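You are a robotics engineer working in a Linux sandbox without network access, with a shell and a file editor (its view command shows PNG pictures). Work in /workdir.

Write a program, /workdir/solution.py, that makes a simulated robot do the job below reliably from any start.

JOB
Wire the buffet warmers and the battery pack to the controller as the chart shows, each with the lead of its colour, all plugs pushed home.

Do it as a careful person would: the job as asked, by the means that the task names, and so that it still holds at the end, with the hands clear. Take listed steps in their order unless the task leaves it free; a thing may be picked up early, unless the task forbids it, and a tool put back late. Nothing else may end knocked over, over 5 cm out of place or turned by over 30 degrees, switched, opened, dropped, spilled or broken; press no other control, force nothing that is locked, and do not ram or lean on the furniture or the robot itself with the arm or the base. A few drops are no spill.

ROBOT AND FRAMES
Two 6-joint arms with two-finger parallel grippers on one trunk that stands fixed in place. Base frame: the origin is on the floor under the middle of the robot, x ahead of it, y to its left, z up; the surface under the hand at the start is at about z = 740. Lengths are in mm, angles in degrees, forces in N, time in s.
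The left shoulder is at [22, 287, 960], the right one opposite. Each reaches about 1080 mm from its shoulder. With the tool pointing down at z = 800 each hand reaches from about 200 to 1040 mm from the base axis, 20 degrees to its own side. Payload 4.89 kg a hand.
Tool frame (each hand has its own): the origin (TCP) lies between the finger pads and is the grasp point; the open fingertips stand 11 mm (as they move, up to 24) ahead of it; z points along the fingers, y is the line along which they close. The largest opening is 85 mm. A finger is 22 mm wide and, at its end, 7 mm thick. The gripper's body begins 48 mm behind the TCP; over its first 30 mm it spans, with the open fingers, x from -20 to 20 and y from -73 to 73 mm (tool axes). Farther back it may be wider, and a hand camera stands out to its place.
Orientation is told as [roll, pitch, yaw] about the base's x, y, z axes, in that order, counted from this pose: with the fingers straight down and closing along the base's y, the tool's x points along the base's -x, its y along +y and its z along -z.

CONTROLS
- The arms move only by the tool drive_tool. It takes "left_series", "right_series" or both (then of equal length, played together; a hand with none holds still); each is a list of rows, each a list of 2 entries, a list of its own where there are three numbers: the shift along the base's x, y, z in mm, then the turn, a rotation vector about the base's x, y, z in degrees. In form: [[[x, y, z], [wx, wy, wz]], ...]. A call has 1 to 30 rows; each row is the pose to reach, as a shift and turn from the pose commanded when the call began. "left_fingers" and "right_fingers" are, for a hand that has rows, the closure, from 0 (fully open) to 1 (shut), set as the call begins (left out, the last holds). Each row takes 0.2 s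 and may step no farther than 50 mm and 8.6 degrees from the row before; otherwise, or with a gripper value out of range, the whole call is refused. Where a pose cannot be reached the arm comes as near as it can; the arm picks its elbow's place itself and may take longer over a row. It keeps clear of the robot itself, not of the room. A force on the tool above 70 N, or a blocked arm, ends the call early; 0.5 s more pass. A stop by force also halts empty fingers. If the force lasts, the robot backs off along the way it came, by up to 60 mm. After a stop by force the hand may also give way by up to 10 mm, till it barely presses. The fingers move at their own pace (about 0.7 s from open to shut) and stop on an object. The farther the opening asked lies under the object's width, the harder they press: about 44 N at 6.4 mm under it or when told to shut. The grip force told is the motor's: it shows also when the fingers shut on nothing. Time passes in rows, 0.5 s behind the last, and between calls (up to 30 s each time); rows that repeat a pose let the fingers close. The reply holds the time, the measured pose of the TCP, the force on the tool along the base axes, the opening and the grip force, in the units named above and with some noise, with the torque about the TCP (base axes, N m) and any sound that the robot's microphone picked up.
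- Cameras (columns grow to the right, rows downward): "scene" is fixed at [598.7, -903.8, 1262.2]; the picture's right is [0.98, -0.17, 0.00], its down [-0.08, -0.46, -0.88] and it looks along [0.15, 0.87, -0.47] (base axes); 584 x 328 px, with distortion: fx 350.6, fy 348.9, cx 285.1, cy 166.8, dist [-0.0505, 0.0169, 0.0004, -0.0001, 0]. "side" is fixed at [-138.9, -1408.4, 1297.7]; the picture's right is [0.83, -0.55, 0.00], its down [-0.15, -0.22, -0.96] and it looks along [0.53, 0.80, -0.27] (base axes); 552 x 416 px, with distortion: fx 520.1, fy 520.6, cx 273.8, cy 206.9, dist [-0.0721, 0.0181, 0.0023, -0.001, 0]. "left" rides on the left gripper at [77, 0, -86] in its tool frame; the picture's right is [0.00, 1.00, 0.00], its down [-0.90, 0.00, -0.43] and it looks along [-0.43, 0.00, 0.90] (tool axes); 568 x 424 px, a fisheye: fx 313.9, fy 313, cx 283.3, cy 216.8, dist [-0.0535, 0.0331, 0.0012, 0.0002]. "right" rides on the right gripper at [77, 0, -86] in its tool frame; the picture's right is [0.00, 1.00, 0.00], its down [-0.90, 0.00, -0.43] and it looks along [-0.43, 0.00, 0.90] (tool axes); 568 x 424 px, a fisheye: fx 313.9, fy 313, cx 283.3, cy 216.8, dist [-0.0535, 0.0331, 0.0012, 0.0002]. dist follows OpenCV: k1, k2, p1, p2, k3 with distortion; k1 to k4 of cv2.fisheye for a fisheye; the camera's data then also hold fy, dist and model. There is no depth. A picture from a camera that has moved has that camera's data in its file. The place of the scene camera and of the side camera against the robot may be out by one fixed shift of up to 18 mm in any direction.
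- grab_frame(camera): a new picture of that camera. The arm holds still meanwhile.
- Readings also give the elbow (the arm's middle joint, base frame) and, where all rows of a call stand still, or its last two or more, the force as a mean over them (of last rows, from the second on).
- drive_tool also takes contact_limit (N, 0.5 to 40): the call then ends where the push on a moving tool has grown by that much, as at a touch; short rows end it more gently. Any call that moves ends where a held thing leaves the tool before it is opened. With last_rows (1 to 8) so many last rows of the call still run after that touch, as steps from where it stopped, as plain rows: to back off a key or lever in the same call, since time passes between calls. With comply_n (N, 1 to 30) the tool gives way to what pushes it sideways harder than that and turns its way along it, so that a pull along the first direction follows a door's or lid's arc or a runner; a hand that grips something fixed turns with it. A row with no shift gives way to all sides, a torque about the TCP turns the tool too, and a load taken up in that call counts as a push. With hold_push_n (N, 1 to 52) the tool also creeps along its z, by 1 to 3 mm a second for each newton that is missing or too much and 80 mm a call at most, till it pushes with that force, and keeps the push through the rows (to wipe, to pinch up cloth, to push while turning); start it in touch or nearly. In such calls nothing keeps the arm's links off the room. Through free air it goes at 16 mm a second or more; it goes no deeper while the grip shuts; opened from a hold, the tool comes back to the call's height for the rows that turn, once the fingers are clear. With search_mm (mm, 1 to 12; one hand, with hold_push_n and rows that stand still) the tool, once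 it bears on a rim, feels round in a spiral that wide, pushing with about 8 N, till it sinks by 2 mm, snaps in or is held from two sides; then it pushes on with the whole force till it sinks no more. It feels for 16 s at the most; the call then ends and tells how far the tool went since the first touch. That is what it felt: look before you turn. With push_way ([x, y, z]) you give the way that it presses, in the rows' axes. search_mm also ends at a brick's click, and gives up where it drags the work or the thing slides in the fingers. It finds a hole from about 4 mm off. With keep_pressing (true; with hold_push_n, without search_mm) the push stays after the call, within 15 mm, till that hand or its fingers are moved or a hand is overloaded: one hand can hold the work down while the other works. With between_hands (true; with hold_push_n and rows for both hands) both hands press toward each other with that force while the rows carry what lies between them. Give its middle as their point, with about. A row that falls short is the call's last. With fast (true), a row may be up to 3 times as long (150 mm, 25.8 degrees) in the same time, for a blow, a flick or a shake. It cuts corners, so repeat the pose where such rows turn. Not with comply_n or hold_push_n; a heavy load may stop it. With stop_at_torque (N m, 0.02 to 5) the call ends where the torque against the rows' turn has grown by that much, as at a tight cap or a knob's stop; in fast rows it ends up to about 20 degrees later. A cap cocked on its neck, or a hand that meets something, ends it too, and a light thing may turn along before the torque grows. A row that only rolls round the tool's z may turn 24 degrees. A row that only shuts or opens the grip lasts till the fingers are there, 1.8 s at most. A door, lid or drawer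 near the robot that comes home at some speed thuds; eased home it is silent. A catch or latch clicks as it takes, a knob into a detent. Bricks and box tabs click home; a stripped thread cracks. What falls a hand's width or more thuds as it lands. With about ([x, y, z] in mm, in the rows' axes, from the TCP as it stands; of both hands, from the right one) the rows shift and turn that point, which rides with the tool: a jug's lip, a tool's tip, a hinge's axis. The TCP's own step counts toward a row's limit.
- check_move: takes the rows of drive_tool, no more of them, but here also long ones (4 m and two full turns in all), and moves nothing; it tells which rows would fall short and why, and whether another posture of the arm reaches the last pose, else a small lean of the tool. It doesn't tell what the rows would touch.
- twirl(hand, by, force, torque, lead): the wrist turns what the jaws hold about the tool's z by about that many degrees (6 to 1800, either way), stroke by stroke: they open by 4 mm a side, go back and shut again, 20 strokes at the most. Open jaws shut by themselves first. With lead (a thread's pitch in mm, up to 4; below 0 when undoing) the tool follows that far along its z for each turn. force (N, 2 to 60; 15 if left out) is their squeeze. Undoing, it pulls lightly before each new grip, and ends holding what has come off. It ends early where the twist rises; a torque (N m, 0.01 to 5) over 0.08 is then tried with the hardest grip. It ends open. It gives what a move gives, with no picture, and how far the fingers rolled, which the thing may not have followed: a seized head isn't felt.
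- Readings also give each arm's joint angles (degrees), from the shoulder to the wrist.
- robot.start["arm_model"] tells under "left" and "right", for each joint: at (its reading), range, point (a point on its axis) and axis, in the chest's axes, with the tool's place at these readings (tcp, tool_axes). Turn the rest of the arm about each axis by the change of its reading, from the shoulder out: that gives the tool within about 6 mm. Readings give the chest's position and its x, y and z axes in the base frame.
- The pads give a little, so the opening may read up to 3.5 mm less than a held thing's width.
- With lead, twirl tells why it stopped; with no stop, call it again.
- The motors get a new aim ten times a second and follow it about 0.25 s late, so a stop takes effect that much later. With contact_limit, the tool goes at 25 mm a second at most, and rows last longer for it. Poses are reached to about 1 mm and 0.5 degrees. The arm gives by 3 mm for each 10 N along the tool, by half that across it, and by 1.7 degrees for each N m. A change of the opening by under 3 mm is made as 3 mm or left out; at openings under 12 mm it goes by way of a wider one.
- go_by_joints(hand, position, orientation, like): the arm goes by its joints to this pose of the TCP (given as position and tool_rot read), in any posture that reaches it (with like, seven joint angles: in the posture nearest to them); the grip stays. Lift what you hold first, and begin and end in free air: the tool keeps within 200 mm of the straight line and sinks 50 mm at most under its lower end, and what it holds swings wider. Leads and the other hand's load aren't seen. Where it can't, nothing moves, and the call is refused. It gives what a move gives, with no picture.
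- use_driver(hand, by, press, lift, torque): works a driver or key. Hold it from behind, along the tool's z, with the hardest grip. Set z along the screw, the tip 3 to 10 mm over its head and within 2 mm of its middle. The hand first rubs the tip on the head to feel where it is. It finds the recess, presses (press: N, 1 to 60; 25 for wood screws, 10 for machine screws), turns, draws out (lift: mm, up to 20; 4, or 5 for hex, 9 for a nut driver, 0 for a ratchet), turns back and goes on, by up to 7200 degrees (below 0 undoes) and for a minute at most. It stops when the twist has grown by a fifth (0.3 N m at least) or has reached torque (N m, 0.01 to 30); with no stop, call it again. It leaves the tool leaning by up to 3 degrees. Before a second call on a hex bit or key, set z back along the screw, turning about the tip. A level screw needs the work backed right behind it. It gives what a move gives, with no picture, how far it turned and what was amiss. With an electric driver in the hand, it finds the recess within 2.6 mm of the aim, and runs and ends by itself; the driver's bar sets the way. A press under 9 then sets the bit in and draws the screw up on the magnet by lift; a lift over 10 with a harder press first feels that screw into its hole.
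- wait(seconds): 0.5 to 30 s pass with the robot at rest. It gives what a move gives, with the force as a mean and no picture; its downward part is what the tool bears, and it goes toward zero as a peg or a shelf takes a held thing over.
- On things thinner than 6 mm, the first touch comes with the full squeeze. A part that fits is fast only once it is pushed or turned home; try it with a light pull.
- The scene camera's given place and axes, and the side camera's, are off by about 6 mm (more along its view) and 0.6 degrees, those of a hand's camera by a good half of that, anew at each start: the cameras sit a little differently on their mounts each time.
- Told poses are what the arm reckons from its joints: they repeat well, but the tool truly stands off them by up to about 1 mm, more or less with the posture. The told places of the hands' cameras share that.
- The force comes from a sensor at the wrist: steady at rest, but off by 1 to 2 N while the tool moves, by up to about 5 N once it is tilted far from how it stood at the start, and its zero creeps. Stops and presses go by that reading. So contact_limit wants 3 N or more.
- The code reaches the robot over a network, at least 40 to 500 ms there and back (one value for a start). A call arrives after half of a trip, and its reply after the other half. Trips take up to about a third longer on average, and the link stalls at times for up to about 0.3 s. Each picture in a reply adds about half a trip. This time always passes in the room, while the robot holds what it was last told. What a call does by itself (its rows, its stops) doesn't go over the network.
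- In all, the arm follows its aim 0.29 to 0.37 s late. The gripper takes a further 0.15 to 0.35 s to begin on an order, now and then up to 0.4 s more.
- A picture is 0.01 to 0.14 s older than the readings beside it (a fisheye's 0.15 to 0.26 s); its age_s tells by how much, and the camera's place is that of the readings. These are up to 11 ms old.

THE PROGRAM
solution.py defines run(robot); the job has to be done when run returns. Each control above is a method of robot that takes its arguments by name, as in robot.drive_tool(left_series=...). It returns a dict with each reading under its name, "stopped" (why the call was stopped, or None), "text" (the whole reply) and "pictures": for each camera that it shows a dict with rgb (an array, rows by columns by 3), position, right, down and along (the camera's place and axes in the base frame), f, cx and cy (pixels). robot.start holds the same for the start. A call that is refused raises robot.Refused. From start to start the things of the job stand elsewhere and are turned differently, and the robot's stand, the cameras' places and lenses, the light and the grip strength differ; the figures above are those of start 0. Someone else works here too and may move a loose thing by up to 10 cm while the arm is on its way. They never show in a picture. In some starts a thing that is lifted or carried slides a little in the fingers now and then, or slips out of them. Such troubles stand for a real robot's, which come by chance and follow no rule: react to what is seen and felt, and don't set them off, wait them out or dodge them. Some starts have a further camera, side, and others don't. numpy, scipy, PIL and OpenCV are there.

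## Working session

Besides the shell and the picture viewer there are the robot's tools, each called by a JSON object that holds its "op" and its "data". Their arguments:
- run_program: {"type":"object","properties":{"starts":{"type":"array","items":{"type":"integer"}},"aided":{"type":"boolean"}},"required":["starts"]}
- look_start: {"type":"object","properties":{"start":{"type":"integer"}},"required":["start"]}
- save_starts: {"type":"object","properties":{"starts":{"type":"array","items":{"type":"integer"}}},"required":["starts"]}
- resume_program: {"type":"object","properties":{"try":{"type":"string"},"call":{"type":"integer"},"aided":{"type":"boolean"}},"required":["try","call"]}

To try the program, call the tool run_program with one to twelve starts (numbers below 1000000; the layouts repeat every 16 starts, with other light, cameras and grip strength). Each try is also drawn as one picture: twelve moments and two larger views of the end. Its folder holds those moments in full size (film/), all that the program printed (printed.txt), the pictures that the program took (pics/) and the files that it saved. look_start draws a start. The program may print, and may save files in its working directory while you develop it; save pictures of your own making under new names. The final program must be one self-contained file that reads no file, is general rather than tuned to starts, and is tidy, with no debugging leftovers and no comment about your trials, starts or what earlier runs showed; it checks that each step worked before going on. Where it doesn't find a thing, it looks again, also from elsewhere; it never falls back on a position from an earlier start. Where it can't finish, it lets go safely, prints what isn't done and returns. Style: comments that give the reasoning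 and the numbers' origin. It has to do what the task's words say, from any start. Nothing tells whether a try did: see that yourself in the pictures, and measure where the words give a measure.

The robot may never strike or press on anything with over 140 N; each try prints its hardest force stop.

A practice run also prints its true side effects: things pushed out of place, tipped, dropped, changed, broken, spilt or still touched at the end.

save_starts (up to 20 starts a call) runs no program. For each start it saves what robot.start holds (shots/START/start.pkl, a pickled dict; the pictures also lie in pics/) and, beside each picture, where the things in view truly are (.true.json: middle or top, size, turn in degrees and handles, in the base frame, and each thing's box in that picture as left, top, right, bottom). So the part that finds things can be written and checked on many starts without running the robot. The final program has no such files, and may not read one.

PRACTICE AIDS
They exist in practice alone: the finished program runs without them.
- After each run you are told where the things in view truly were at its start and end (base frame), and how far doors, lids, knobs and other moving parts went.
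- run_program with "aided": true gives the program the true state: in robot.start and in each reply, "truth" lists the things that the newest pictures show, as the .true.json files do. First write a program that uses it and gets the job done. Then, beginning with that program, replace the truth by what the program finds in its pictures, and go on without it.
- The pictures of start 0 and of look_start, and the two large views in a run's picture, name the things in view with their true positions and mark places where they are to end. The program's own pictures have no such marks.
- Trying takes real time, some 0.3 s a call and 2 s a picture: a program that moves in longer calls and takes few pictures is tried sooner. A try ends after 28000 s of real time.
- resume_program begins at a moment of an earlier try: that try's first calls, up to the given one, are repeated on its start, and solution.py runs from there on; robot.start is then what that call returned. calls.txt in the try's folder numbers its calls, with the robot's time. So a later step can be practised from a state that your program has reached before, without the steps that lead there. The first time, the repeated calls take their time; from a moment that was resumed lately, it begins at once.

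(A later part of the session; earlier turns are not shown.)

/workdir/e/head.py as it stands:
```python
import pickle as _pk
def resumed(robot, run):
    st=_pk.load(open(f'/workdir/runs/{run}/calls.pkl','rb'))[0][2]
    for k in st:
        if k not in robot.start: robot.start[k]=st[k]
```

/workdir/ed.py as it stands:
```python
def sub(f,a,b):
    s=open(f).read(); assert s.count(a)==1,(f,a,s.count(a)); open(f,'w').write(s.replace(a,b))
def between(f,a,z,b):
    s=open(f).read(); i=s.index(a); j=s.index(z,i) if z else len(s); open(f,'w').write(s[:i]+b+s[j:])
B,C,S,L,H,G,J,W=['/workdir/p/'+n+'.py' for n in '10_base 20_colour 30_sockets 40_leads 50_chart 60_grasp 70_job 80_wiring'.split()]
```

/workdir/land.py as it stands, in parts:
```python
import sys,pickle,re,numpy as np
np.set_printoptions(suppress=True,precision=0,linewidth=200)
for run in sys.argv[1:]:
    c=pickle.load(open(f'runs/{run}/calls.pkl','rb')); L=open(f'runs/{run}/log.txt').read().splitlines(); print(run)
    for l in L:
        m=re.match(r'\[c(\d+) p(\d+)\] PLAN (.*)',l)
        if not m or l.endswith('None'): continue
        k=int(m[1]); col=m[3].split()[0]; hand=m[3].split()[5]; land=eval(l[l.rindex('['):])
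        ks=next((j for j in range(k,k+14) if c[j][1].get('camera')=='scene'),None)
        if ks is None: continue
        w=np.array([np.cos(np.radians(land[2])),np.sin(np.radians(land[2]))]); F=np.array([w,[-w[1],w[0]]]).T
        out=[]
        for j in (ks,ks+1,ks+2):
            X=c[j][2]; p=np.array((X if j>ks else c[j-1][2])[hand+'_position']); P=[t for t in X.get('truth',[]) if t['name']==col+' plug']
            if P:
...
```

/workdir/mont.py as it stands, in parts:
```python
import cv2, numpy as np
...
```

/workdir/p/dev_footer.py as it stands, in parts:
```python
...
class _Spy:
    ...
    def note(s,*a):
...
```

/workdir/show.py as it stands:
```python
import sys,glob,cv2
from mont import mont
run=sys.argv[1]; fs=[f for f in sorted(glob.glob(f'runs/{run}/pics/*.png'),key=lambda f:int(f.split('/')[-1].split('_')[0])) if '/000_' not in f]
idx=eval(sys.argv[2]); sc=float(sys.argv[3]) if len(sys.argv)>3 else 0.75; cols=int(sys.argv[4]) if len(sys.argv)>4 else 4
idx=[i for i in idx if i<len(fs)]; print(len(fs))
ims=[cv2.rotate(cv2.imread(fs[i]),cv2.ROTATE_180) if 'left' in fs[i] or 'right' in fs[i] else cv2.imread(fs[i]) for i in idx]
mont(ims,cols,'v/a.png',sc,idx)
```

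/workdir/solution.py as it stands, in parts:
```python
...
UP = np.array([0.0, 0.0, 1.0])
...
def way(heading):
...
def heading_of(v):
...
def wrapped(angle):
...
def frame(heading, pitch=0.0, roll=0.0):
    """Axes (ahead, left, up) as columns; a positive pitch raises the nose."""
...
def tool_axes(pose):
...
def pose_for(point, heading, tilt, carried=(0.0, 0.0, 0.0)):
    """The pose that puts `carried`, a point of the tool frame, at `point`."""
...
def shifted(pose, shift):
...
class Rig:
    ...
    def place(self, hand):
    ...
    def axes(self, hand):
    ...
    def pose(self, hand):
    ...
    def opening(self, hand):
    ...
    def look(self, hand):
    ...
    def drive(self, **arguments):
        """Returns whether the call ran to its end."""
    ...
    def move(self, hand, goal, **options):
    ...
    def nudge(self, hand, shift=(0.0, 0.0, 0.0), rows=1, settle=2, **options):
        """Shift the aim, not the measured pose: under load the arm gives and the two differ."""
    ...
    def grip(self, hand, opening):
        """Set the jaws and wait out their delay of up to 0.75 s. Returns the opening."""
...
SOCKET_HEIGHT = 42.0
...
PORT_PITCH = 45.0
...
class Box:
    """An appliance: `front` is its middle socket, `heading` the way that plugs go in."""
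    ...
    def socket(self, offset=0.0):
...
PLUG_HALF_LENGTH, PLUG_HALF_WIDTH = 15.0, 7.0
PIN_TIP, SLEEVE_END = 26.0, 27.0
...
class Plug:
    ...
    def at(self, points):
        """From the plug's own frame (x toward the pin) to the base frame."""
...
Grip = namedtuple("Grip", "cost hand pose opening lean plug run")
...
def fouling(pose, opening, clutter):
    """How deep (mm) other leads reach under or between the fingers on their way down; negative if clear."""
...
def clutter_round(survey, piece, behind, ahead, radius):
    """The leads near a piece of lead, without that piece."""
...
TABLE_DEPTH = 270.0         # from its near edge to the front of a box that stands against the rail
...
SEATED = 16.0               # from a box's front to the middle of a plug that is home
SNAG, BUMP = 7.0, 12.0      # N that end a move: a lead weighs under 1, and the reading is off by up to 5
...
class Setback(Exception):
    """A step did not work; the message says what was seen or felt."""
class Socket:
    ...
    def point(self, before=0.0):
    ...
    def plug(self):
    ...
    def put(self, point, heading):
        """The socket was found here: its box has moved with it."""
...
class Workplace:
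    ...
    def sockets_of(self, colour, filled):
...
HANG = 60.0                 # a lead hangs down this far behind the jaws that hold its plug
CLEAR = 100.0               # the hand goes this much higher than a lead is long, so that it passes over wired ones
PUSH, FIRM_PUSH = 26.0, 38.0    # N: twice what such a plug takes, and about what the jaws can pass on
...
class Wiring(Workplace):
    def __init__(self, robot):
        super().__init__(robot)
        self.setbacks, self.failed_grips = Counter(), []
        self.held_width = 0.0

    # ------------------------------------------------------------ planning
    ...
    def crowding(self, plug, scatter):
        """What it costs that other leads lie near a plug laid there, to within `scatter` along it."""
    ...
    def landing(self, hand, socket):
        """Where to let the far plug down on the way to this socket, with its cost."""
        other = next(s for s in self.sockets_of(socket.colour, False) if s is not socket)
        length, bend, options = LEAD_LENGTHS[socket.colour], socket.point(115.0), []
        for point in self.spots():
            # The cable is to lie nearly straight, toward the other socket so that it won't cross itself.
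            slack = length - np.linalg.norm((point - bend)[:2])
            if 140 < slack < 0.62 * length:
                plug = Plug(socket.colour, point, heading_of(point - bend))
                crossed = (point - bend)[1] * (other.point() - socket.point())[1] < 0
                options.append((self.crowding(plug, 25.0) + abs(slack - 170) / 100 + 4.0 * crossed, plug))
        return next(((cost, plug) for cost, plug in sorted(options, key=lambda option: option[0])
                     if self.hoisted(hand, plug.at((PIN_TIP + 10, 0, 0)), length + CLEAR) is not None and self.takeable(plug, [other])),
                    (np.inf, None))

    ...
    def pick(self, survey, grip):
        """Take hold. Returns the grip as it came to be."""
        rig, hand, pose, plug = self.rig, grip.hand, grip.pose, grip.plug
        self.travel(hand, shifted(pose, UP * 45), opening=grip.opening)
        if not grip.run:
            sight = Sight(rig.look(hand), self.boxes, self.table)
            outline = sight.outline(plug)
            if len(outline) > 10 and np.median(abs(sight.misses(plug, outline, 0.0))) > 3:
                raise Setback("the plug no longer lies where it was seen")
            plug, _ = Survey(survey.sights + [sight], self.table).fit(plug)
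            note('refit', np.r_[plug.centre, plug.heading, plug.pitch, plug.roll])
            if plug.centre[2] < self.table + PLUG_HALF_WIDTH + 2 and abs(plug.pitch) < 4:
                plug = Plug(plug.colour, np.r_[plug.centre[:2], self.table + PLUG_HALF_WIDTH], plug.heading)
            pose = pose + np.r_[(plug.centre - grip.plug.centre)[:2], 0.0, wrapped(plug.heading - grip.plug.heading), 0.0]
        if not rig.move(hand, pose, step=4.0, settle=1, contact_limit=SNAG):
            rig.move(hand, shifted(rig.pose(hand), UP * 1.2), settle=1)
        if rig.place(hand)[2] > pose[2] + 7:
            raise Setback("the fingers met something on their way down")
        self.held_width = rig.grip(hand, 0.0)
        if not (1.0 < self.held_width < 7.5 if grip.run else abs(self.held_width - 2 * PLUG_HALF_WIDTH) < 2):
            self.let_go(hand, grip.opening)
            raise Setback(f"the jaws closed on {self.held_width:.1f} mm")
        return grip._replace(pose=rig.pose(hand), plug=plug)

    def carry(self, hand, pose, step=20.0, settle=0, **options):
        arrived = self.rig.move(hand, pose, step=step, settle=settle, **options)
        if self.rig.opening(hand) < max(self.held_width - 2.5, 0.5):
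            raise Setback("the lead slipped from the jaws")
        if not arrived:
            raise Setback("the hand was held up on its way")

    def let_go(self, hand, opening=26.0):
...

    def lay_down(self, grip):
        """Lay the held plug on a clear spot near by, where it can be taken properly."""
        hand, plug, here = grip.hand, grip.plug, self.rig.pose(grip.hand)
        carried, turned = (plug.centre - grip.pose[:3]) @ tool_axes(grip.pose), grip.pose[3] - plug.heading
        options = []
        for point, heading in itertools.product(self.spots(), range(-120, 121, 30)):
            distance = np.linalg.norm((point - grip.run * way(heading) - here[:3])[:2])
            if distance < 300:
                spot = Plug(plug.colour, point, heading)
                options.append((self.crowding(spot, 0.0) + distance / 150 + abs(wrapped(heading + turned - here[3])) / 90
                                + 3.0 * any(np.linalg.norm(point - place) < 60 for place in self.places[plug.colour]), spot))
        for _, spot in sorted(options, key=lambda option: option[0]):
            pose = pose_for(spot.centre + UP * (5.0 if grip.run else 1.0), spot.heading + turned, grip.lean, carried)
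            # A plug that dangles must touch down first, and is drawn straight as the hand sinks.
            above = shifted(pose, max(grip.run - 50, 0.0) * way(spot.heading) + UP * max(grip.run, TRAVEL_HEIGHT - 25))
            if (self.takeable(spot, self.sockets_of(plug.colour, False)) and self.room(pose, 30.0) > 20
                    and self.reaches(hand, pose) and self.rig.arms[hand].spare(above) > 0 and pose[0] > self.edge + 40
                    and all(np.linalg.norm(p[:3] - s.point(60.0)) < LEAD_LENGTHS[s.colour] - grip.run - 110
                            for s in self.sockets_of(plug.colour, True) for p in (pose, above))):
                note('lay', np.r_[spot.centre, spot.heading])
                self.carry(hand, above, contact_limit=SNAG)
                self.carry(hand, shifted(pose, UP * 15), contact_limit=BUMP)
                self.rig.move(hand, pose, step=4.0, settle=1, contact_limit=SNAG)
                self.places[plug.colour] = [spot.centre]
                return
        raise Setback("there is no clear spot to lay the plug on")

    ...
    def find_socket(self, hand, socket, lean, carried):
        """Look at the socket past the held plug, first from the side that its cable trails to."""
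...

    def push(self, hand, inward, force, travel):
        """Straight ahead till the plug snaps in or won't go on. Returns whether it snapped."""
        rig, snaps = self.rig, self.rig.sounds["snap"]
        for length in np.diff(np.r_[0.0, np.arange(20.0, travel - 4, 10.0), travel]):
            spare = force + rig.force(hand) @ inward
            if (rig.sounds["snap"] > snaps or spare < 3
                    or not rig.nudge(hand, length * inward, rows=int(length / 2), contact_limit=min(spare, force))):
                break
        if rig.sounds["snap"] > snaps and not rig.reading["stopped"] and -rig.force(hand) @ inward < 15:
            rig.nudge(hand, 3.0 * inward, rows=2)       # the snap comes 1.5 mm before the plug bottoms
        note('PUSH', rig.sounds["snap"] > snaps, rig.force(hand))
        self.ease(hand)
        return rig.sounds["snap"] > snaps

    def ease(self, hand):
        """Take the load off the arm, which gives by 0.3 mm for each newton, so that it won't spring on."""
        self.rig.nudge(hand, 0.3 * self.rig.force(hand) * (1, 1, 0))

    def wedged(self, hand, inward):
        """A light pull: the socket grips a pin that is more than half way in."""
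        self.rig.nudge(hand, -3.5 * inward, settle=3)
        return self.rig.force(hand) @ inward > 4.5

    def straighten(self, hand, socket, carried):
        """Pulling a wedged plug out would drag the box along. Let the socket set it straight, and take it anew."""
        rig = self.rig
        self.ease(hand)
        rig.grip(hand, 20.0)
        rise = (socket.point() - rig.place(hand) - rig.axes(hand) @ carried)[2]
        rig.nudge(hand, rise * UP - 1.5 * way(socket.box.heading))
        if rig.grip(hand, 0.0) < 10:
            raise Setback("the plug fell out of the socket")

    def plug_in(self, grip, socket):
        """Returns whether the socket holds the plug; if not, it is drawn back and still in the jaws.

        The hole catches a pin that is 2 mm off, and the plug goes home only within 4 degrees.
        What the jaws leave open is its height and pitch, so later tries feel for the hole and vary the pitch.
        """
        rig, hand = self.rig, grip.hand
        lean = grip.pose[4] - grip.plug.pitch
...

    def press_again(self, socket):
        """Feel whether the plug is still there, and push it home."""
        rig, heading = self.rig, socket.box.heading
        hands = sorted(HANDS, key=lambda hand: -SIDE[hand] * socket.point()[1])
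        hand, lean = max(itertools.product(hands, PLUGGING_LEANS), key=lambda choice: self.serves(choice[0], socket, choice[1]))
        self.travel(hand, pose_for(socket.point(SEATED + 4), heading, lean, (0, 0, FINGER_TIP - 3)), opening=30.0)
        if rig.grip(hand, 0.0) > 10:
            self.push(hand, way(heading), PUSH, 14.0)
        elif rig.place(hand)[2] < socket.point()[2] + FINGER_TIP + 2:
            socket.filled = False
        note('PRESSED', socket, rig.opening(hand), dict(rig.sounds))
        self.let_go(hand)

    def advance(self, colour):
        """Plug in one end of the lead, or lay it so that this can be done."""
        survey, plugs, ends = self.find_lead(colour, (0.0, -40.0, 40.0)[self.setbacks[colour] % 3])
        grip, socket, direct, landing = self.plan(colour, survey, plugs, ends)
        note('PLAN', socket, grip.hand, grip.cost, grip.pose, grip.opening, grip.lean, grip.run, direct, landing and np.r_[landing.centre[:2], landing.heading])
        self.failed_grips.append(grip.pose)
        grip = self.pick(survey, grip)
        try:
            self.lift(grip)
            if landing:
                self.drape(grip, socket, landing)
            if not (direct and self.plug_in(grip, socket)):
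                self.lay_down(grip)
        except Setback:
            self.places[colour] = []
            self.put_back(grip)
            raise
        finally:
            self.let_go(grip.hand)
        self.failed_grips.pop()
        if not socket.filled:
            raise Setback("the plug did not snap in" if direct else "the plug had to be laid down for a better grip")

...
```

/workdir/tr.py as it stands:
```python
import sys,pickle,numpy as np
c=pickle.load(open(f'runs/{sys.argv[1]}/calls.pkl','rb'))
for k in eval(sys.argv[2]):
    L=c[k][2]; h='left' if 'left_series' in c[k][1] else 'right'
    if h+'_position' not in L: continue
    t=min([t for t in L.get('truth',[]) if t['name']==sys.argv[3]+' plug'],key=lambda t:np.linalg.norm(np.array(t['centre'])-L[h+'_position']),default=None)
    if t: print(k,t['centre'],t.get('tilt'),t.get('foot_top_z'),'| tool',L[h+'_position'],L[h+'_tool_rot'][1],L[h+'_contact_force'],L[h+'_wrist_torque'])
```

```bash
cd /workdir; for r in 45 46 37 40; do echo == $r; grep -e SETBACK -e END -e CRASH -e real -e 'PUSHED.*False \[' -e 'PUSHED.*True True' -e EMPTY -e PRESSED -e thud -e pop runs/019_start$r/log.txt | cut -c1-170; done; python3 land.py 019_start45 019_start46 019_start37 019_start40 | cut -d'|' -f2,3,4,6,7 | cut -c1-170
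```

```text
== 45
[c280 p87] SETBACK yellow the hand was held up on its way
[c313 p97] SETBACK yellow the plug had to be laid down for a better grip
[c374 p114] END {'snap': 10, 'pop': 0} []
[c374 p114] real 2284.6 cpu 45.7
== 46
[c51 p20] SETBACK red the plug had to be laid down for a better grip
[c240 p75] SETBACK yellow the fingers met something on their way down
[c255 p78] SETBACK yellow the jaws closed on 8.8 mm
[c279 p82] SETBACK white the plug had to be laid down for a better grip
[c304 p88] PUSHED white plug in the battery False False [0.4, 0.7, 2.1] [0.0, -0.6, 4.5]
[c315 p88] PUSHED white plug in the battery False False [49.6, 1.2, -2.0] [0.6, 0.4, 0.6]
[c322 p88] PUSHED white plug in the battery False False [52.2, 4.2, 0.1] [-1.0, -0.4, 2.7]
[c371 p103] SETBACK yellow the fingers met something on their way down
[c389 p106] SETBACK yellow the hand was held up on its way
[c464 p129] PRESSED red plug in the controller 14.0 {'snap': 9, 'pop': 0}
[c472 p129] PRESSED red plug in the warmer 14.0 {'snap': 9, 'pop': 0}
[c480 p129] PRESSED yellow plug in the controller 14.0 {'snap': 9, 'pop': 0}
[c489 p129] PRESSED yellow plug in the warmer 14.0 {'snap': 9, 'pop': 0}
[c498 p129] PRESSED green plug in the controller 14.0 {'snap': 9, 'pop': 0}
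[c507 p129] PRESSED green plug in the warmer 14.0 {'snap': 9, 'pop': 0}
[c516 p129] PRESSED blue plug in the controller 14.0 {'snap': 9, 'pop': 0}
[c524 p129] PRESSED blue plug in the warmer 14.0 {'snap': 9, 'pop': 0}
[c533 p129] PRESSED white plug in the controller 14.8 {'snap': 9, 'pop': 0}
[c541 p129] PRESSED white plug in the battery 14.0 {'snap': 10, 'pop': 0}
[c545 p129] END {'snap': 10, 'pop': 0} []
[c545 p129] real 3438.2 cpu 56.2
== 37
[c239 p84] SETBACK yellow the hand was held up on its way
[c257 p88] SETBACK white the hand was held up on its way
[c344 p114] SETBACK white the hand was held up on its way
[c371 p123] SETBACK white the hand was held up on its way
[c443 p146] END {'snap': 10, 'pop': 0} []
[c443 p146] real 3074.1 cpu 85.6
== 40
[c130 p42] SETBACK red the plug had to be laid down for a better grip
[c144 p46] SETBACK red the jaws closed on 18.8 mm
[c158 p50] SETBACK red the jaws closed on 18.8 mm
[c361 p105] SETBACK red the plug had to be laid down for a better grip
[c379 p109] SETBACK red the plug had to be laid down for a better grip
[c397 p113] SETBACK red the plug had to be laid down for a better grip
[c430 p124] END {'snap': 10, 'pop': 0} []
[c430 p124] real 2363.1 cpu 48.8
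019_start45
 green | r | [679.2, 18.5, 97.2] | [32. -4. 35.] t2 hand [ 58. -53. 465.] | [-25.  14.   0.] t90 hand [-230.  -54.  151.] 
 red | r | [709.2, 243.5, 97.0] | [ 44. -31.  23.] t4 hand [ 51. -26. 576.] | [ 24. -18.  -2.] t77 hand [-196.  -53.  151.] 
 blue | l | [664.2, -41.5, -107.0] | [25. 26. 11.] t4 hand [ 50.  51. 566.] | [ 34. -18.   0.] t90 hand [-223.   57.  151.] 
 white | r | [679.2, -491.5, -98.5] | [48. 26. 21.] t4 hand [ 35.  57. 656.] | [-16. -22.   0.] t90 hand [-163.   56.  403.] 
 yellow | r | [709.2, -10.7, 83.0] | [ 82. -11.   2.] t3 hand [ 66. -43. 582.] | [59. -8. -1.] t94 hand [-311.  -46.  151.] 
 yellow | r | [709.2, -10.7, 83.0] | [ 37. -18.  12.] t2 hand [ 60. -35. 646.] | [47. 16.  0.] t90 hand [-127.  -40.  398.] 
019_start46
 red | l | [744.9, 475.4, 96.5] | [  5. -21.  28.] t3 hand [ 35. -58. 529.] | [  1. -21.   0.] t90 hand [-327.  -53.  151.] 
 green | r | [699.9, 85.4, 111.7] | [54. -3. 51.] t26 hand [ 47. -56. 466.] | [-22.  13.   0.] t90 hand [-219.  -58.  151.] 
 red | l | [759.9, 475.4, 94.3] | [15.  2. 41.] t15 hand [ 38. -58. 575.] | [-22. -36.   0.] t90 hand [-324.  -52.  151.] 
 blue | l | [744.9, 475.4, 97.7] | [ 25. -14.  20.] t4 hand [ 34. -58. 565.] | [21. 18.  0.] t90 hand [-284.  -54.  151.] 
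 white | r | [759.9, 25.4, 86.2] | [ 35. -45.   4.] t4 hand [ 58. -36. 616.] | [ 63. -32.   0.] t90 hand [-171.  -41.  384.] 
 white | r | [759.9, 25.4, 86.2] | [ 54. -41.   6.] t4 hand [ 52. -26. 655.] | [30. -4.  0.] t90 hand [-176.  -36.  403.] 
 yellow | l | [699.9, -205.8, -107.0] | [64. 14. 13.] t5 hand [ 46.  28. 646.] | [57. 51. -2.] t79 hand [-282.   57.  150.] 
019_start37
 blue | l | [709.2, 371.6, 94.7] | [34. -5. 19.] t2 hand [ 30. -58. 564.] | [14.  2.  0.] t90 hand [-276.  -53.  150.] 
 green | r | [679.2, -18.4, 93.5] | [37. -3. 47.] t21 hand [ 60. -53. 465.] | [-20.   6.   0.] t90 hand [-169.  -51.  149.] 
 red | r | [649.2, 296.6, 108.0] | [ 58. -24.  24.] t4 hand [ 48. -27. 574.] | [14. -6.  0.] t90 hand [-270.  -58.  149.] 
 yellow | r | [709.2, -423.4, -93.8] | [-13.  -5.  23.] t6 hand [ 35.  58. 644.] | [26. 21.  0.] t90 hand [-170.   55.  398.] 
 white | r | [709.2, -498.4, -94.1] | [15.  3. 57.] t19 hand [ 40.  57. 655.] | [-93.  15.  -4.] t65 hand [-160.   56.  402.] 
019_start40
 blue | l | [709.7, 428.9, 90.4] | [31. -7. 20.] t2 hand [ 39. -58. 565.] | [14.  9.  0.] t90 hand [-282.  -50.  149.] 
 red | r | [679.7, 263.9, 99.9] | [ 23. -13.  23.] t5 hand [ 51. -26. 574.] | [-8. -2. -1.] t82 hand [-174.  -55.  149.] 
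 white | r | [739.7, -81.1, 89.2] | [  3. -29.  11.] t5 hand [ 53. -39. 654.] | [46.  2.  0.] t90 hand [-143.  -45.  402.] 
 green | r | [709.7, -246.6, -93.1] | [24. -8. 34.] t1 hand [ 23.  56. 464.] | [-26. -17.   0.] t90 hand [-204.   52.  149.] 
 yellow | r | [664.7, 68.4, 96.0] | [ 42. -28.   5.] t11 hand [ 55. -38. 643.] | [ 23. -19.   0.] t90 hand [-166.  -45.  397.] 
```

View /workdir/runs/019_start46/film.png

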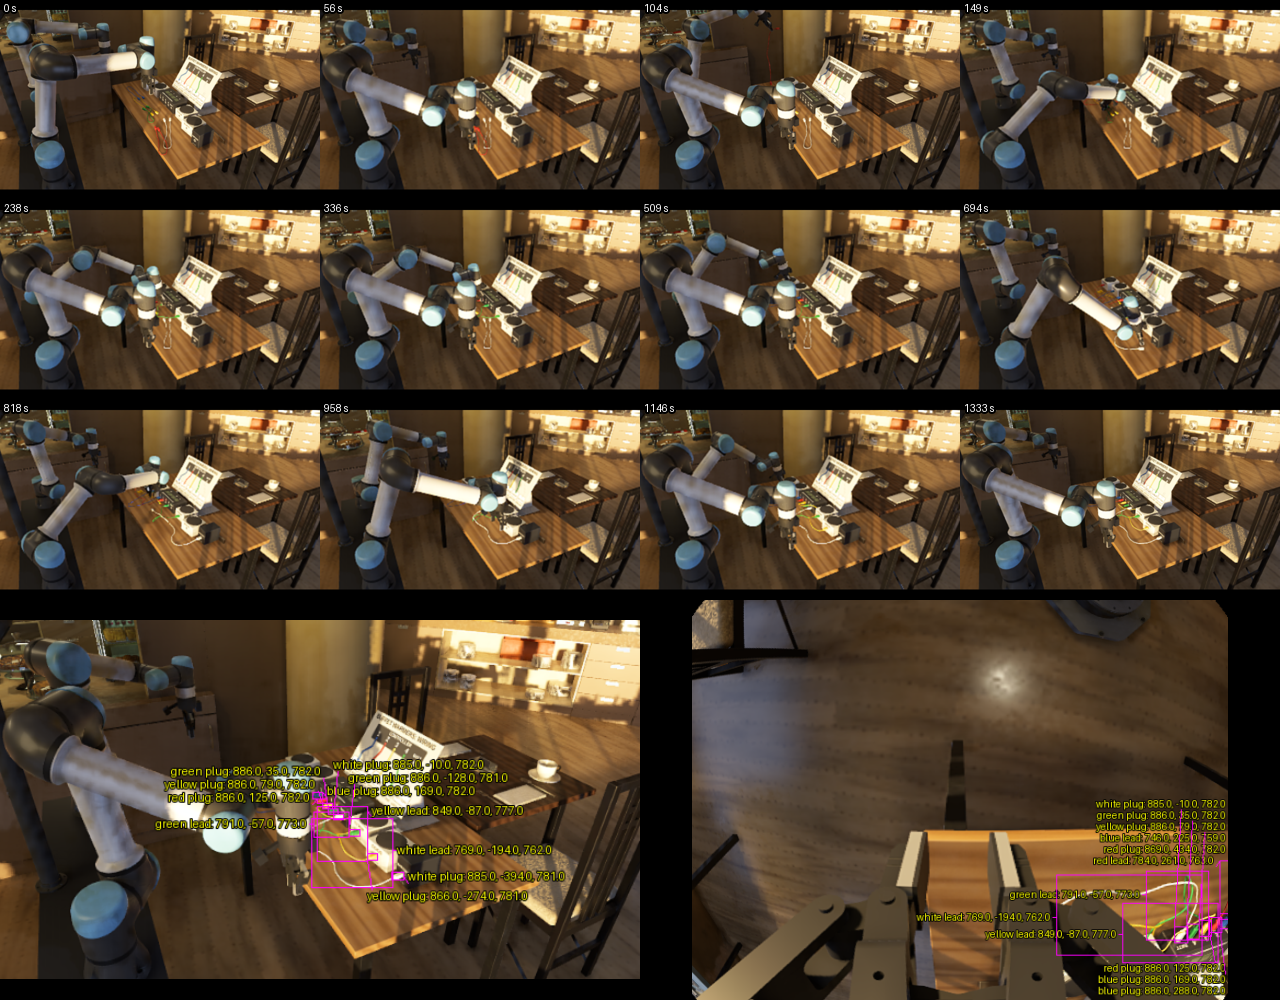

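```bash
cd /workdir && python3 tr.py 019_start46 "range(301,325)" white | cut -c1-150; grep -e ' ring' runs/019_start46/log.txt | sed -n 7p; grep 'boxes' runs/019_start46/log.txt | cut -c1-400; grep -e 'find red' -e 'PLAN red' -e ' lay' runs/019_start40/log.txt | cut -c1-170; python3 show.py 019_start40 "[40,43,45,103,107,111]" 0.8 3
```

```text
301 [815.0, -406.0, 778.0] 94 [769.0, 786.0] | tool [809.0, -407.3, 800.2] -15.6 [0.0, -0.6, 0.3] [0.05, 0.03, 0.03]
302 [829.0, -405.0, 780.0] 95 [771.0, 789.0] | tool [824.0, -405.8, 802.3] -14.8 [-19.4, -2.5, 5.9] [0.02, 0.32, 0.01]
303 [830.0, -405.0, 780.0] 95 [771.0, 789.0] | tool [824.9, -405.6, 801.7] -15.2 [0.7, -0.1, 1.9] [0.11, 0.09, 0.04]
304 [830.0, -405.0, 780.0] 96 [770.0, 789.0] | tool [824.8, -405.8, 801.5] -15.6 [0.1, -0.8, 4.7] [0.09, 0.03, 0.04]
305 [830.0, -405.0, 780.0] 96 [770.0, 789.0] | tool [824.6, -405.8, 801.3] -16.1 [12.6, 1.0, 1.1] [0.11, -0.09, 0.03]
306 [830.0, -405.0, 780.0] 96 [770.0, 789.0] | tool [824.7, -405.8, 801.5] -15.6 [1.3, -0.6, 3.2] [0.11, 0.08, 0.03]
307 [830.0, -405.0, 780.0] 94 [771.0, 789.0] | tool [824.5, -405.8, 800.1] -15.6 [0.4, -0.5, -0.1] [0.05, 0.09, 0.03]
308 [830.0, -405.0, 780.0] 94 [771.0, 789.0] | tool [823.2, -406.4, 799.1] -15.6 [0.0, -1.1, -0.1] [0.12, 0.01, 0.02]
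309 [830.0, -405.0, 780.0] 94 [771.0, 789.0] | tool [823.1, -406.2, 799.1] -15.6 [-0.2, 0.2, 0.2] [0.07, 0.04, 0.03]
310 [846.0, -403.0, 780.0] 96 [770.0, 789.0] | tool [839.7, -404.5, 798.2] -14.9 [-11.1, -0.9, -0.5] [-0.02, 0.26, -0.01]
311 [856.0, -403.0, 779.0] 97 [769.0, 789.0] | tool [850.3, -403.8, 797.8] -14.8 [-9.0, -2.1, 0.5] [0.09, 0.31, 0.03]
312 [866.0, -402.0, 779.0] 97 [769.0, 789.0] | tool [859.7, -403.2, 797.7] -14.8 [-9.5, -2.3, 0.2] [0.14, 0.36, 0.03]
313 [877.0, -401.0, 779.0] 98 [769.0, 789.0] | tool [870.6, -402.0, 797.3] -14.8 [-8.1, -1.9, 0.2] [0.06, 0.35, 0.0]
314 [880.0, -399.0, 779.0] 98 [769.0, 789.0] | tool [874.2, -400.8, 797.6] -14.2 [0.2, 0.4, 0.2] [0.08, 0.09, 0.02]
315 [880.0, -399.0, 779.0] 98 [769.0, 789.0] | tool [874.2, -400.8, 797.6] -14.2 [0.8, 0.3, 0.5] [0.08, 0.08, 0.01]
316 [879.0, -400.0, 779.0] 98 [769.0, 789.0] | tool [873.5, -400.8, 797.3] -14.5 [6.7, 0.8, 0.3] [0.06, -0.03, 0.03]
317 [879.0, -400.0, 779.0] 98 [769.0, 789.0] | tool [873.5, -400.7, 797.4] -14.3 [0.2, -0.3, 0.8] [0.07, 0.04, 0.03]
318 [879.0, -399.0, 780.0] 94 [772.0, 789.0] | tool [873.5, -400.7, 797.4] -14.3 [-0.2, -0.6, 0.5] [0.07, 0.02, 0.03]
319 [879.0, -399.0, 780.0] 94 [772.0, 789.0] | tool [871.7, -401.4, 799.7] -14.3 [0.0, -0.4, 0.1] [0.04, 0.03, -0.01]
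320 [879.0, -400.0, 780.0] 94 [772.0, 789.0] | tool [871.7, -401.2, 799.6] -14.2 [0.0, 0.3, -0.1] [0.06, 0.08, 0.01]
321 [883.0, -396.0, 781.0] 93 [772.0, 789.0] | tool [877.0, -397.7, 799.9] -12.4 [-3.0, 0.7, 2.3] [0.08, 0.04, -0.02]
322 [883.0, -396.0, 781.0] 93 [772.0, 789.0] | tool [877.0, -397.6, 799.8] -12.5 [-1.0, -0.3, 2.6] [0.02, 0.03, -0.07]
323 [882.0, -396.0, 781.0] 94 [772.0, 789.0] | tool [875.7, -397.9, 799.5] -12.9 [7.8, 0.2, 1.5] [0.09, 0.01, -0.01]
324 [882.0, -396.0, 781.0] 93 [773.0, 789.0] | tool [875.7, -397.9, 799.5] -12.9 [0.4, -0.9, 0.3] [0.12, 0.09, 0.03]
[c299 p88] ring [0.9, 0.1, 0.0] 5.3 5.3 1 1
[c21 p14] boxes ('warmer', [864.1, 433.7, 782.1], 3.9) ('warmer', [899.5, 287.9, 782.3], -0.1) ('controller', [899.9, 79.6, 782.0], 0.1) ('warmer', [899.9, -128.8, 781.9], -0.1) ('warmer', [867.6, -275.4, 782.2], 5.5) ('battery', [844.9, -404.6, 782.6], 5.3)
[c89 p35] find red [705.4, -251.6, 746.2] [747.0, -251.8, 746.4, 89.1, -0.3, 3.0, 100.0] [705.2, -251.5, 746.8, 89.6, 0.6, 1.4, 95.8]
[c89 p35] PLAN red plug in the controller right 2.1 [746.9, -257.9, 766.0, 89.1, 14.7] 20.0 15.0 0.0 True [679.7, 263.9, 99.9]
[c118 p41] find red [679.7, 263.9, 746.1] [681.7, 255.7, 749.2, -178.6, -6.0, -0.7, 100.0]
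[c118 p41] PLAN red plug in the warmer left 2.0 [681.0, 255.7, 765.4, 1.4, 6.0] 26.0 0.0 0.0 False None
[c124 p42] lay [709.7, 308.9, 746.1, -120.0]
[c136 p45] find red [709.7, 308.9, 746.1] [704.5, 308.1, 753.3, -129.7, -14.8, -10.2, 89.1]
[c136 p45] PLAN red plug in the warmer left 2.3 [705.2, 308.8, 768.5, -129.7, 0.2] 26.0 15.0 0.0 True None
[c150 p49] find red [704.5, 308.1, 753.3] [705.0, 309.0, 752.8, -129.6, -15.7, 22.1, 99.0]
[c150 p49] PLAN red plug in the warmer left 6.2 [708.6, 313.3, 769.5, -129.6, -0.7] 26.0 15.0 0.0 True None
[c349 p104] find red [686.1, 328.3, 752.3] [686.6, 328.4, 751.9, -171.2, -18.3, 1.9, 100.0]
[c349 p104] PLAN red plug in the warmer left 4.0 [681.9, 327.6, 769.5, 8.8, 18.3] 26.0 0.0 0.0 False None
[c355 p105] lay [709.7, 383.4, 746.1, -120.0]
[c367 p108] find red [709.7, 383.4, 746.1] [708.5, 394.1, 747.1, -167.8, 0.6, 7.6, 100.0]
[c367 p108] PLAN red plug in the warmer left 0.7 [709.6, 394.3, 764.0, 12.2, -0.6] 26.0 0.0 0.0 False None
[c373 p109] lay [709.7, 323.4, 746.1, -120.0]
[c385 p112] find red [709.7, 323.4, 746.1] [721.1, 412.5, 747.3, 174.7, 1.9, 3.3, 100.0]
[c385 p112] PLAN red plug in the warmer left 1.5 [722.6, 412.3, 764.3, 174.7, 1.9] 26.0 0.0 0.0 False None
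[c391 p113] lay [709.7, 353.4, 746.1, 120.0]
[c403 p116] find red [709.7, 353.4, 746.1] [710.4, 352.9, 746.8, 128.3, 0.6, 10.2, 98.9]
[c403 p116] PLAN red plug in the warmer left 0.9 [714.4, 347.9, 766.0, 128.3, 15.6] 26.0 15.0 0.0 True None
124
```

View /workdir/v/a.png

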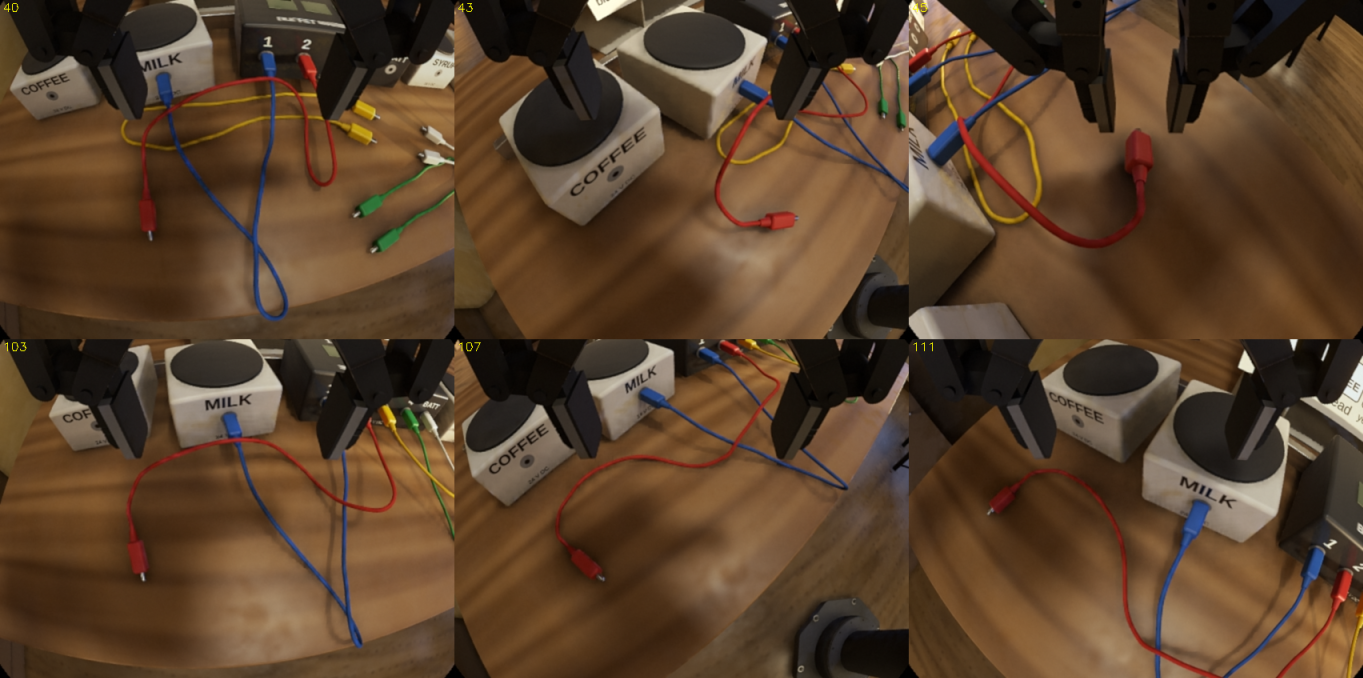

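```bash
cd /workdir && python3 - <<'E'
from ed import *
between(W,'    def push(','    def press_again','''    def push(self, hand, inward, force, travel):
        """Straight ahead till the plug snaps in or won't go on."""
        rig, snaps = self.rig, self.rig.sounds["snap"]
        for length in np.diff(np.r_[0.0, np.arange(20.0, travel - 4, 10.0), travel]):
            spare = force + rig.force(hand) @ inward
            if (rig.sounds["snap"] > snaps or spare < 3
                    or not rig.nudge(hand, length * inward, rows=int(length / 2), contact_limit=min(spare, force))):
                break
        if rig.sounds["snap"] > snaps and not rig.reading["stopped"] and -rig.force(hand) @ inward < 15:
            rig.nudge(hand, 3.0 * inward, rows=2)       # the snap comes 1.5 mm before the plug bottoms
        note('PUSH', rig.sounds["snap"] > snaps, rig.force(hand))
        self.ease(hand)

    def ease(self, hand):
        """Take the load off the arm, which gives by 0.3 mm for each newton, so that it won't spring on."""
        self.rig.nudge(hand, 0.3 * self.rig.force(hand) * (1, 1, 0))

    def wedged(self, hand, inward):
        """A light pull: the socket grips a pin that is more than half way in."""
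        self.rig.nudge(hand, -3.5 * inward, settle=3)
        gripped = self.rig.force(hand) @ inward > 4.5
        self.ease(hand)
        return gripped

    def rock(self, hand, inward, tip, angle):
        """Lean on the plug with some 20 N and tip it about its pin, so that it passes through straight."""
        shares = [(0.5, 0.0)] + [(1.0, share) for share in (0.0, 0.2, 0.4, 0.6, 0.8, 1.0, 0.5, 0.0, 0.0, 0.0)]
        rows = [[(8.0 * load * inward).tolist(), (angle * share * np.cross(inward, UP)).tolist()] for load, share in shares]
        self.rig.drive(about=(self.rig.axes(hand) @ tip - 4.0 * inward).tolist(), **{hand + "_series": rows})
        note('ROCK', angle, dict(self.rig.sounds), self.rig.force(hand))

    def work_home(self, hand, inward, tip, snaps):
        """Get a plug home from just before its hole. Returns whether the socket holds it.

        Pulling a wedged plug out would drag the box along. It is rocked instead, and if
        that fails, let go for a moment so that the socket sets it nearly straight.
        """
        rig = self.rig
        for force in (PUSH, PUSH, FIRM_PUSH):
            # A box is hardly harder to slide than a plug to push in; if it does, the rail behind it holds it.
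            travel = max(self.edge + TABLE_DEPTH - rig.place(hand)[0], 0.0) + 30.0
            self.push(hand, inward, force, 6.0 if rig.sounds["snap"] > snaps else travel)
            if rig.sounds["snap"] > snaps or not self.wedged(hand, inward):
                return rig.sounds["snap"] > snaps
            for angle in (-7.0, 7.0):
                self.rock(hand, inward, tip, angle)
                self.ease(hand)
                if rig.sounds["snap"] > snaps:
                    return True
            rig.grip(hand, 22.0)
            rig.nudge(hand, -1.5 * inward)
            if rig.grip(hand, 0.0) < 10:
                raise Setback("the plug fell out of the socket")
        return True

    def plug_in(self, grip, socket):
        """Returns whether the socket holds the plug; if not, it is drawn back and still in the jaws.

        The hole catches a pin that is 2 mm off, and the plug goes home only within 4 degrees. The jaws
        leave its height and pitch in doubt, so later tries feel for the hole and vary the pitch.
        """
        rig, hand = self.rig, grip.hand
        lean = grip.pose[4] - grip.plug.pitch
        carried, tip = (grip.plug.at([(0, 0, 0), (PIN_TIP, 0, 0)]) - grip.pose[:3]) @ tool_axes(grip.pose) * (1, 0, 1)
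        for pitch in (0.0, 4.0, -6.0):
            self.find_socket(hand, socket, lean, carried)
            heading, inward, snaps = socket.box.heading, way(socket.box.heading), rig.sounds["snap"]
            self.carry(hand, pose_for(socket.point(20.0) + 20 * UP, heading, lean + pitch, tip), contact_limit=BUMP)
            self.carry(hand, pose_for(socket.point(5.0), heading, lean + pitch, tip), step=8.0, settle=1)
            if pitch:
                rig.nudge(hand, settle=4, hold_push_n=10.0, push_way=inward.tolist(), search_mm=7.0)
            socket.filled = self.work_home(hand, inward, tip, snaps)
            reached = rig.place(hand) + rig.axes(hand) @ tip
            note('PUSHED', socket, bool(pitch), rig.sounds["snap"] > snaps, (reached - socket.point(SEATED - PIN_TIP)) @ frame(heading), rig.force(hand))
            if socket.filled:
                socket.put(reached - (PIN_TIP - SEATED) * inward, heading)
                return True
            socket.put(socket.point(min((socket.point() - reached) @ inward, 0.0)), heading)
            self.carry(hand, shifted(rig.pose(hand), -25 * inward), step=5.0)
        self.carry(hand, shifted(rig.pose(hand), 85 * UP - 20 * inward))
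        return False

''')
sub(W,"""        self.held_width = rig.grip(hand, 0.0)
        if not (1.0 < self.held_width < 7.5 if grip.run else abs(self.held_width - 2 * PLUG_HALF_WIDTH) < 2):
            self.let_go(hand, grip.opening)
            raise Setback(f"the jaws closed on {self.held_width:.1f} mm")
""","""        # A plug held by its edges is as wide as one with a cable beside it, so it passes only where none is near.
        widest = 20.5 if fouling(pose, grip.opening, clutter_round(survey, plug, SLEEVE_END + 8, PIN_TIP, 8.5)) < -3 else 16.0
        width = rig.grip(hand, 0.0)
        if not (1.0 < width < 7.5 if grip.run else 12.0 < width < widest):
            self.let_go(hand, grip.opening)
            raise Setback(f"the jaws closed on {width:.1f} mm")
        self.least_width = 0.7 if grip.run else 11.5
""")
sub(W,"self.rig.opening(hand) < max(self.held_width - 2.5, 0.5):","self.rig.opening(hand) < self.least_width:")
sub(W,"        self.held_width = 0.0\n","        self.least_width = 0.0          # of what the jaws are meant to hold\n")
sub(W,'''    def lay_down(self, grip):
        """Lay the held plug on a clear spot near by, where it can be taken properly."""''','''    def lay_down(self, grip, anchor):
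        """Lay the held plug where it can be taken properly, its cable running to `anchor` so that it won't spring round."""''')
sub(W,"""                options.append((self.crowding(spot, 0.0) + distance / 150 + abs(wrapped(heading + turned - here[3])) / 90
                                + 3.0 * any(np.linalg.norm(point - place) < 60 for place in self.places[plug.colour]), spot))""",
"""                options.append((self.crowding(spot, 0.0) + distance / 150 + abs(wrapped(heading + turned - here[3])) / 180
                                + (wrapped(heading - heading_of(point - anchor)) / 50) ** 2
                                + max(200.0 - np.linalg.norm(point - anchor), 0.0) / 40
                                + 3.0 * (np.linalg.norm(point - plug.centre) < 40), spot))""")
sub(W,"""                self.lay_down(grip)
""","""                self.lay_down(grip, landing.centre if landing else self.sockets_of(colour, True)[0].point(BEND))
""")
sub(W,"socket.point(115.0), []","socket.point(BEND), []")
sub(W,"CLEAR = 100.0 ","BEND = 115.0                # a plugged lead reaches the table this far before its socket\nCLEAR = 100.0 ")
E
cat >> e/head.py <<'E'
import re as _re
def resume_job(robot, run, filled=()):
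    resumed(robot,run); T=open(f'/workdir/runs/{run}/log.txt').read()
    J=Wiring(robot); J.rig.mounts={h:np.array(eval(m)) for h,m in _re.findall(r'mount (\w+) (\[.*?\])',T)}
    line=[l for l in T.splitlines() if '] boxes' in l][-1]
    J.boxes=B=[Box(*eval(b)) for b in _re.findall(r"\('.*?\)",line)]
    J.table=float(np.median([b.front[2] for b in B]))-SOCKET_HEIGHT; J.edge=max(b.front[0] for b in B)-TABLE_DEPTH
    for b in B: b.front[2]=J.table+SOCKET_HEIGHT
    for port, (colour, k) in enumerate((("blue", 1), ("red", 0), ("yellow", 4), ("green", 3), ("white", 5))):
        J.sockets += [Socket(colour, B[2], (2 - port) * PORT_PITCH), Socket(colour, B[k])]
    for k in filled: J.sockets[k].filled=True
    return J
E
cat > e/3.py <<'E'
def run(robot):
    J=resume_job(robot,'015_start0'); rig=J.rig; h='right'; p0=rig.pose(h); X=way(0); S=J.sockets[2]; J.least_width=11
    carried=np.array([-0.3,0,20.3]); c0=p0[:3]+tool_axes(p0)@carried
    def true(): return min([t for t in rig.reading.get('truth',[]) if t['name']=='red plug'],key=lambda t:np.linalg.norm(np.array(t['centre'])-rig.place(h)),default={})
    def out():
        rig.grip(h,22); t=true(); rig.move(h,pose_for(np.r_[t['centre'][0]+0.5,t['centre'][1],782],S.box.heading,p0[4],carried),settle=1); rig.grip(h,0)
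        rig.nudge(h,-40*X,rows=1); note(' out',true(),dict(rig.sounds))
    rig.look(h)
    ab=(rig.axes(h)@carried).tolist()
    rig.drive(right_series=[[[0,0.6,0],[-45*k/8,0,0]] for k in (1,2,3,4,5,6,7,8,8,8)],about=ab); note('rolled',true())
    J.push(h,X,26,20); note('ROLL',true(),dict(rig.sounds)); rig.nudge(h,-40*X,rows=1)
    rig.drive(right_series=[[[0,0,0],[45*k/8,0,0]] for k in (1,2,3,4,5,6,7,8,8,8)],about=(rig.axes(h)@carried).tolist())
    for dz,dp in ((0,7),(0,-7),(3.5,-4),(-3,10),(6,0),(0,-14)):
        S.filled=False; note('TRIAL',dz,dp,rig.reading['t'])
        ok=J.plug_in(Grip(0,h,p0,26,15,Plug('red',c0+UP*dz,p0[3],dp),0),S); note(' done',ok,true(),rig.reading['t'])
        if ok: out()
E
cat p/[0-9]*.py e/head.py e/3.py p/dev_footer.py > solution.py; python3 -c "import solution"
```

```text
(no output)
```

{"op": "resume_program", "data": {"try": "015_start0", "call": 49, "aided": true}}

```text
start 0: the program crashed; ended at 130 s after 7 calls; force stops 0; side effects: wm red lead b is still touched; picture: runs/020_start0/film.png
truly, at the start (base frame, mm): red lead middle [657.0, -436.0, 743.0]; red plug middle [672.0, -291.0, 747.0], turned 22.0 degrees; red plug middle [712.0, -301.0, 747.0], turned 62.0 degrees; blue lead middle [687.0, 319.0, 743.0]; blue plug middle [707.0, 175.0, 747.0], turned 93.0 degrees; blue plug middle [747.0, 187.0, 747.0], turned 97.0 degrees; yellow lead middle [814.0, 118.0, 743.0]; yellow plug middle [805.0, -49.0, 747.0], turned 82.0 degrees; yellow plug middle [847.0, -46.0, 747.0], turned 122.0 degrees; green lead middle [735.0, -79.0, 743.0]; green plug middle [700.0, 31.0, 747.0], turned 132.0 degrees; green plug middle [741.0, 41.0, 747.0], turned 104.0 degrees; white lead middle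 [770.0, -287.0, 743.0]; white plug middle [772.0, -118.0, 747.0], turned -128.0 degrees; white plug middle [809.0, -138.0, 747.0], turned 40.0 degrees; battery pack middle [897.0, -487.0, 791.0], turned -79.0 degrees
truly, at the end (base frame, mm): red lead middle [716.0, 96.0, 772.0]; red plug middle [705.0, 301.0, 749.0], turned -1.0 degrees; red plug middle [831.0, 23.0, 783.0], turned 89.0 degrees; blue lead middle [687.0, 319.0, 743.0]; blue plug middle [707.0, 175.0, 747.0], turned -12.0 degrees; blue plug middle [747.0, 187.0, 747.0], turned 113.0 degrees; yellow lead middle [814.0, 118.0, 743.0]; yellow plug middle [805.0, -49.0, 747.0], turned 82.0 degrees; yellow plug middle [847.0, -46.0, 747.0], turned 122.0 degrees; green lead middle [735.0, -79.0, 743.0]; green plug middle [700.0, 31.0, 747.0], turned -163.0 degrees; green plug middle [741.0, 41.0, 747.0], turned 25.0 degrees; white lead middle [771.0, -287.0, 743.0]; white plug middle [772.0, -118.0, 747.0], turned -138.0 degrees; white plug middle [809.0, -138.0, 747.0], turned 40.0 degrees; warmer controller middle [960.0, -20.0, 784.0], turned -90.0 degrees
Traceback (most recent call last):
  File "solution.py", line 1615, in run
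    try: _run(spy)
         ~~~~^^^^^
  File "solution.py", line 1583, in run
    ok=J.plug_in(Grip(0,h,p0,26,15,Plug('red',c0+UP*dz,p0[3],dp),0),S); note(' done',ok,true(),rig.reading['t'])
  File "solution.py", line 1444, in plug_in
    self.find_socket(hand, socket, lean, carried)
    ~~~~~~~~~~~~~~~~^^^^^^^^^^^^^^^^^^^^^^^^^^^^^
  File "solution.py", line 1366, in find_socket
    self.carry(hand, pose_for(socket.point(before) + side * aside * way(heading + 90) + height * UP, heading, lean, carried), settle=3)
    ~~~~~~~~~~^^^^^^^^^^^^^^^^^^^^^^^^^^^^^^^^^^^^^^^^^^^^^^^^^^^^^^^^^^^^^^^^^^^^^^^^^^^^^^^^^^^^^^^^^^^^^^^^^^^^^^^^^^^^^^^^^^^^^^^^^
  File "solution.py", line 1288, in carry
    arrived = self.rig.move(hand, pose, step=step, settle=settle, **options)
  File "solution.py", line 294, in move
    return self.move_both({hand: goal}, **options)
           ~~~~~~~~~~~~~~^^^^^^^^^^^^^^^^^^^^^^^^^
  File "solution.py", line 291, in move_both
    return self.drive(**options)
           ~~~~~~~~~~^^^^^^^^^^^
  File "solution.py", line 262, in drive
    self.reading = self.robot.drive_tool(**arguments)
                   ~~~~~~~~~~~~~~~~~~~~~^^^^^^^^^^^^^
  File "solution.py", line 1599, in call
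    try: L=getattr(s._r,name)(**kw)
           ~~~~~~~~~~~~~~~~~~^^^^^^
Refused: row 1 steps farther than a row can; nothing moved
```

```bash
cd /workdir && grep -v '  \. ' runs/020_start0/log.txt | cut -d' ' -f3- | sed "s/'name': 'red plug', //; s/'size.*'tilt'/tilt/" | cut -c1-170
```

```text
rolled {'centre': [869.0, 24.0, 782.0], tilt: 90, 'foot_top_z': [773.0, 791.0]}
PUSH False [-0.4, -0.5, -0.4]
ROLL {'centre': [871.0, 23.0, 782.0], tilt: 90, 'foot_top_z': [773.0, 791.0]} {'snap': 0, 'pop': 0}
TRIAL 0 7 130.1
REFUSED drive_tool row 1 steps farther than a row can; nothing moved
CRASH Traceback (most recent call last):
File "solution.py", line 1615, in run
  try: _run(spy)
       ~~~~^^^^^
File "solution.py", line 1583, in run
  ok=J.plug_in(Grip(0,h,p0,26,15,Plug('red',c0+UP*dz,p0[3],dp),0),S); note(' done',ok,true(),rig.reading['t'])
File "solution.py", line 1444, in plug_in
  self.find_socket(hand, socket, lean, carried)
  ~~~~~~~~~~~~~~~~^^^^^^^^^^^^^^^^^^^^^^^^^^^^^
File "solution.py", line 1366, in find_socket
  self.carry(hand, pose_for(socket.point(before) + side * aside * way(heading + 90) + height * UP, heading, lean, carried), settle=3)
  ~~~~~~~~~~^^^^^^^^^^^^^^^^^^^^^^^^^^^^^^^^^^^^^^^^^^^^^^^^^^^^^^^^^^^^^^^^^^^^^^^^^^^^^^^^^^^^^^^^^^^^^^^^^^^^^^^^^^^^^^^^^^^^^^^^^
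File "solution.py", line 1288, in carry
  arrived = self.rig.move(hand, pose, step=step, settle=settle, **options)
File "solution.py", line 294, in move
  return self.move_both({hand: goal}, **options)
         ~~~~~~~~~~~~~~^^^^^^^^^^^^^^^^^^^^^^^^^
File "solution.py", line 291, in move_both
  return self.drive(**options)
         ~~~~~~~~~~^^^^^^^^^^^
File "solution.py", line 262, in drive
  self.reading = self.robot.drive_tool(**arguments)
                 ~~~~~~~~~~~~~~~~~~~~~^^^^^^^^^^^^^
File "solution.py", line 1599, in call
  try: L=getattr(s._r,name)(**kw)
         ~~~~~~~~~~~~~~~~~~^^^^^^
         ~~~~~~~~~~~~^^
1 steps farther than a row can; nothing moved

real 31.1 cpu 0.5
```

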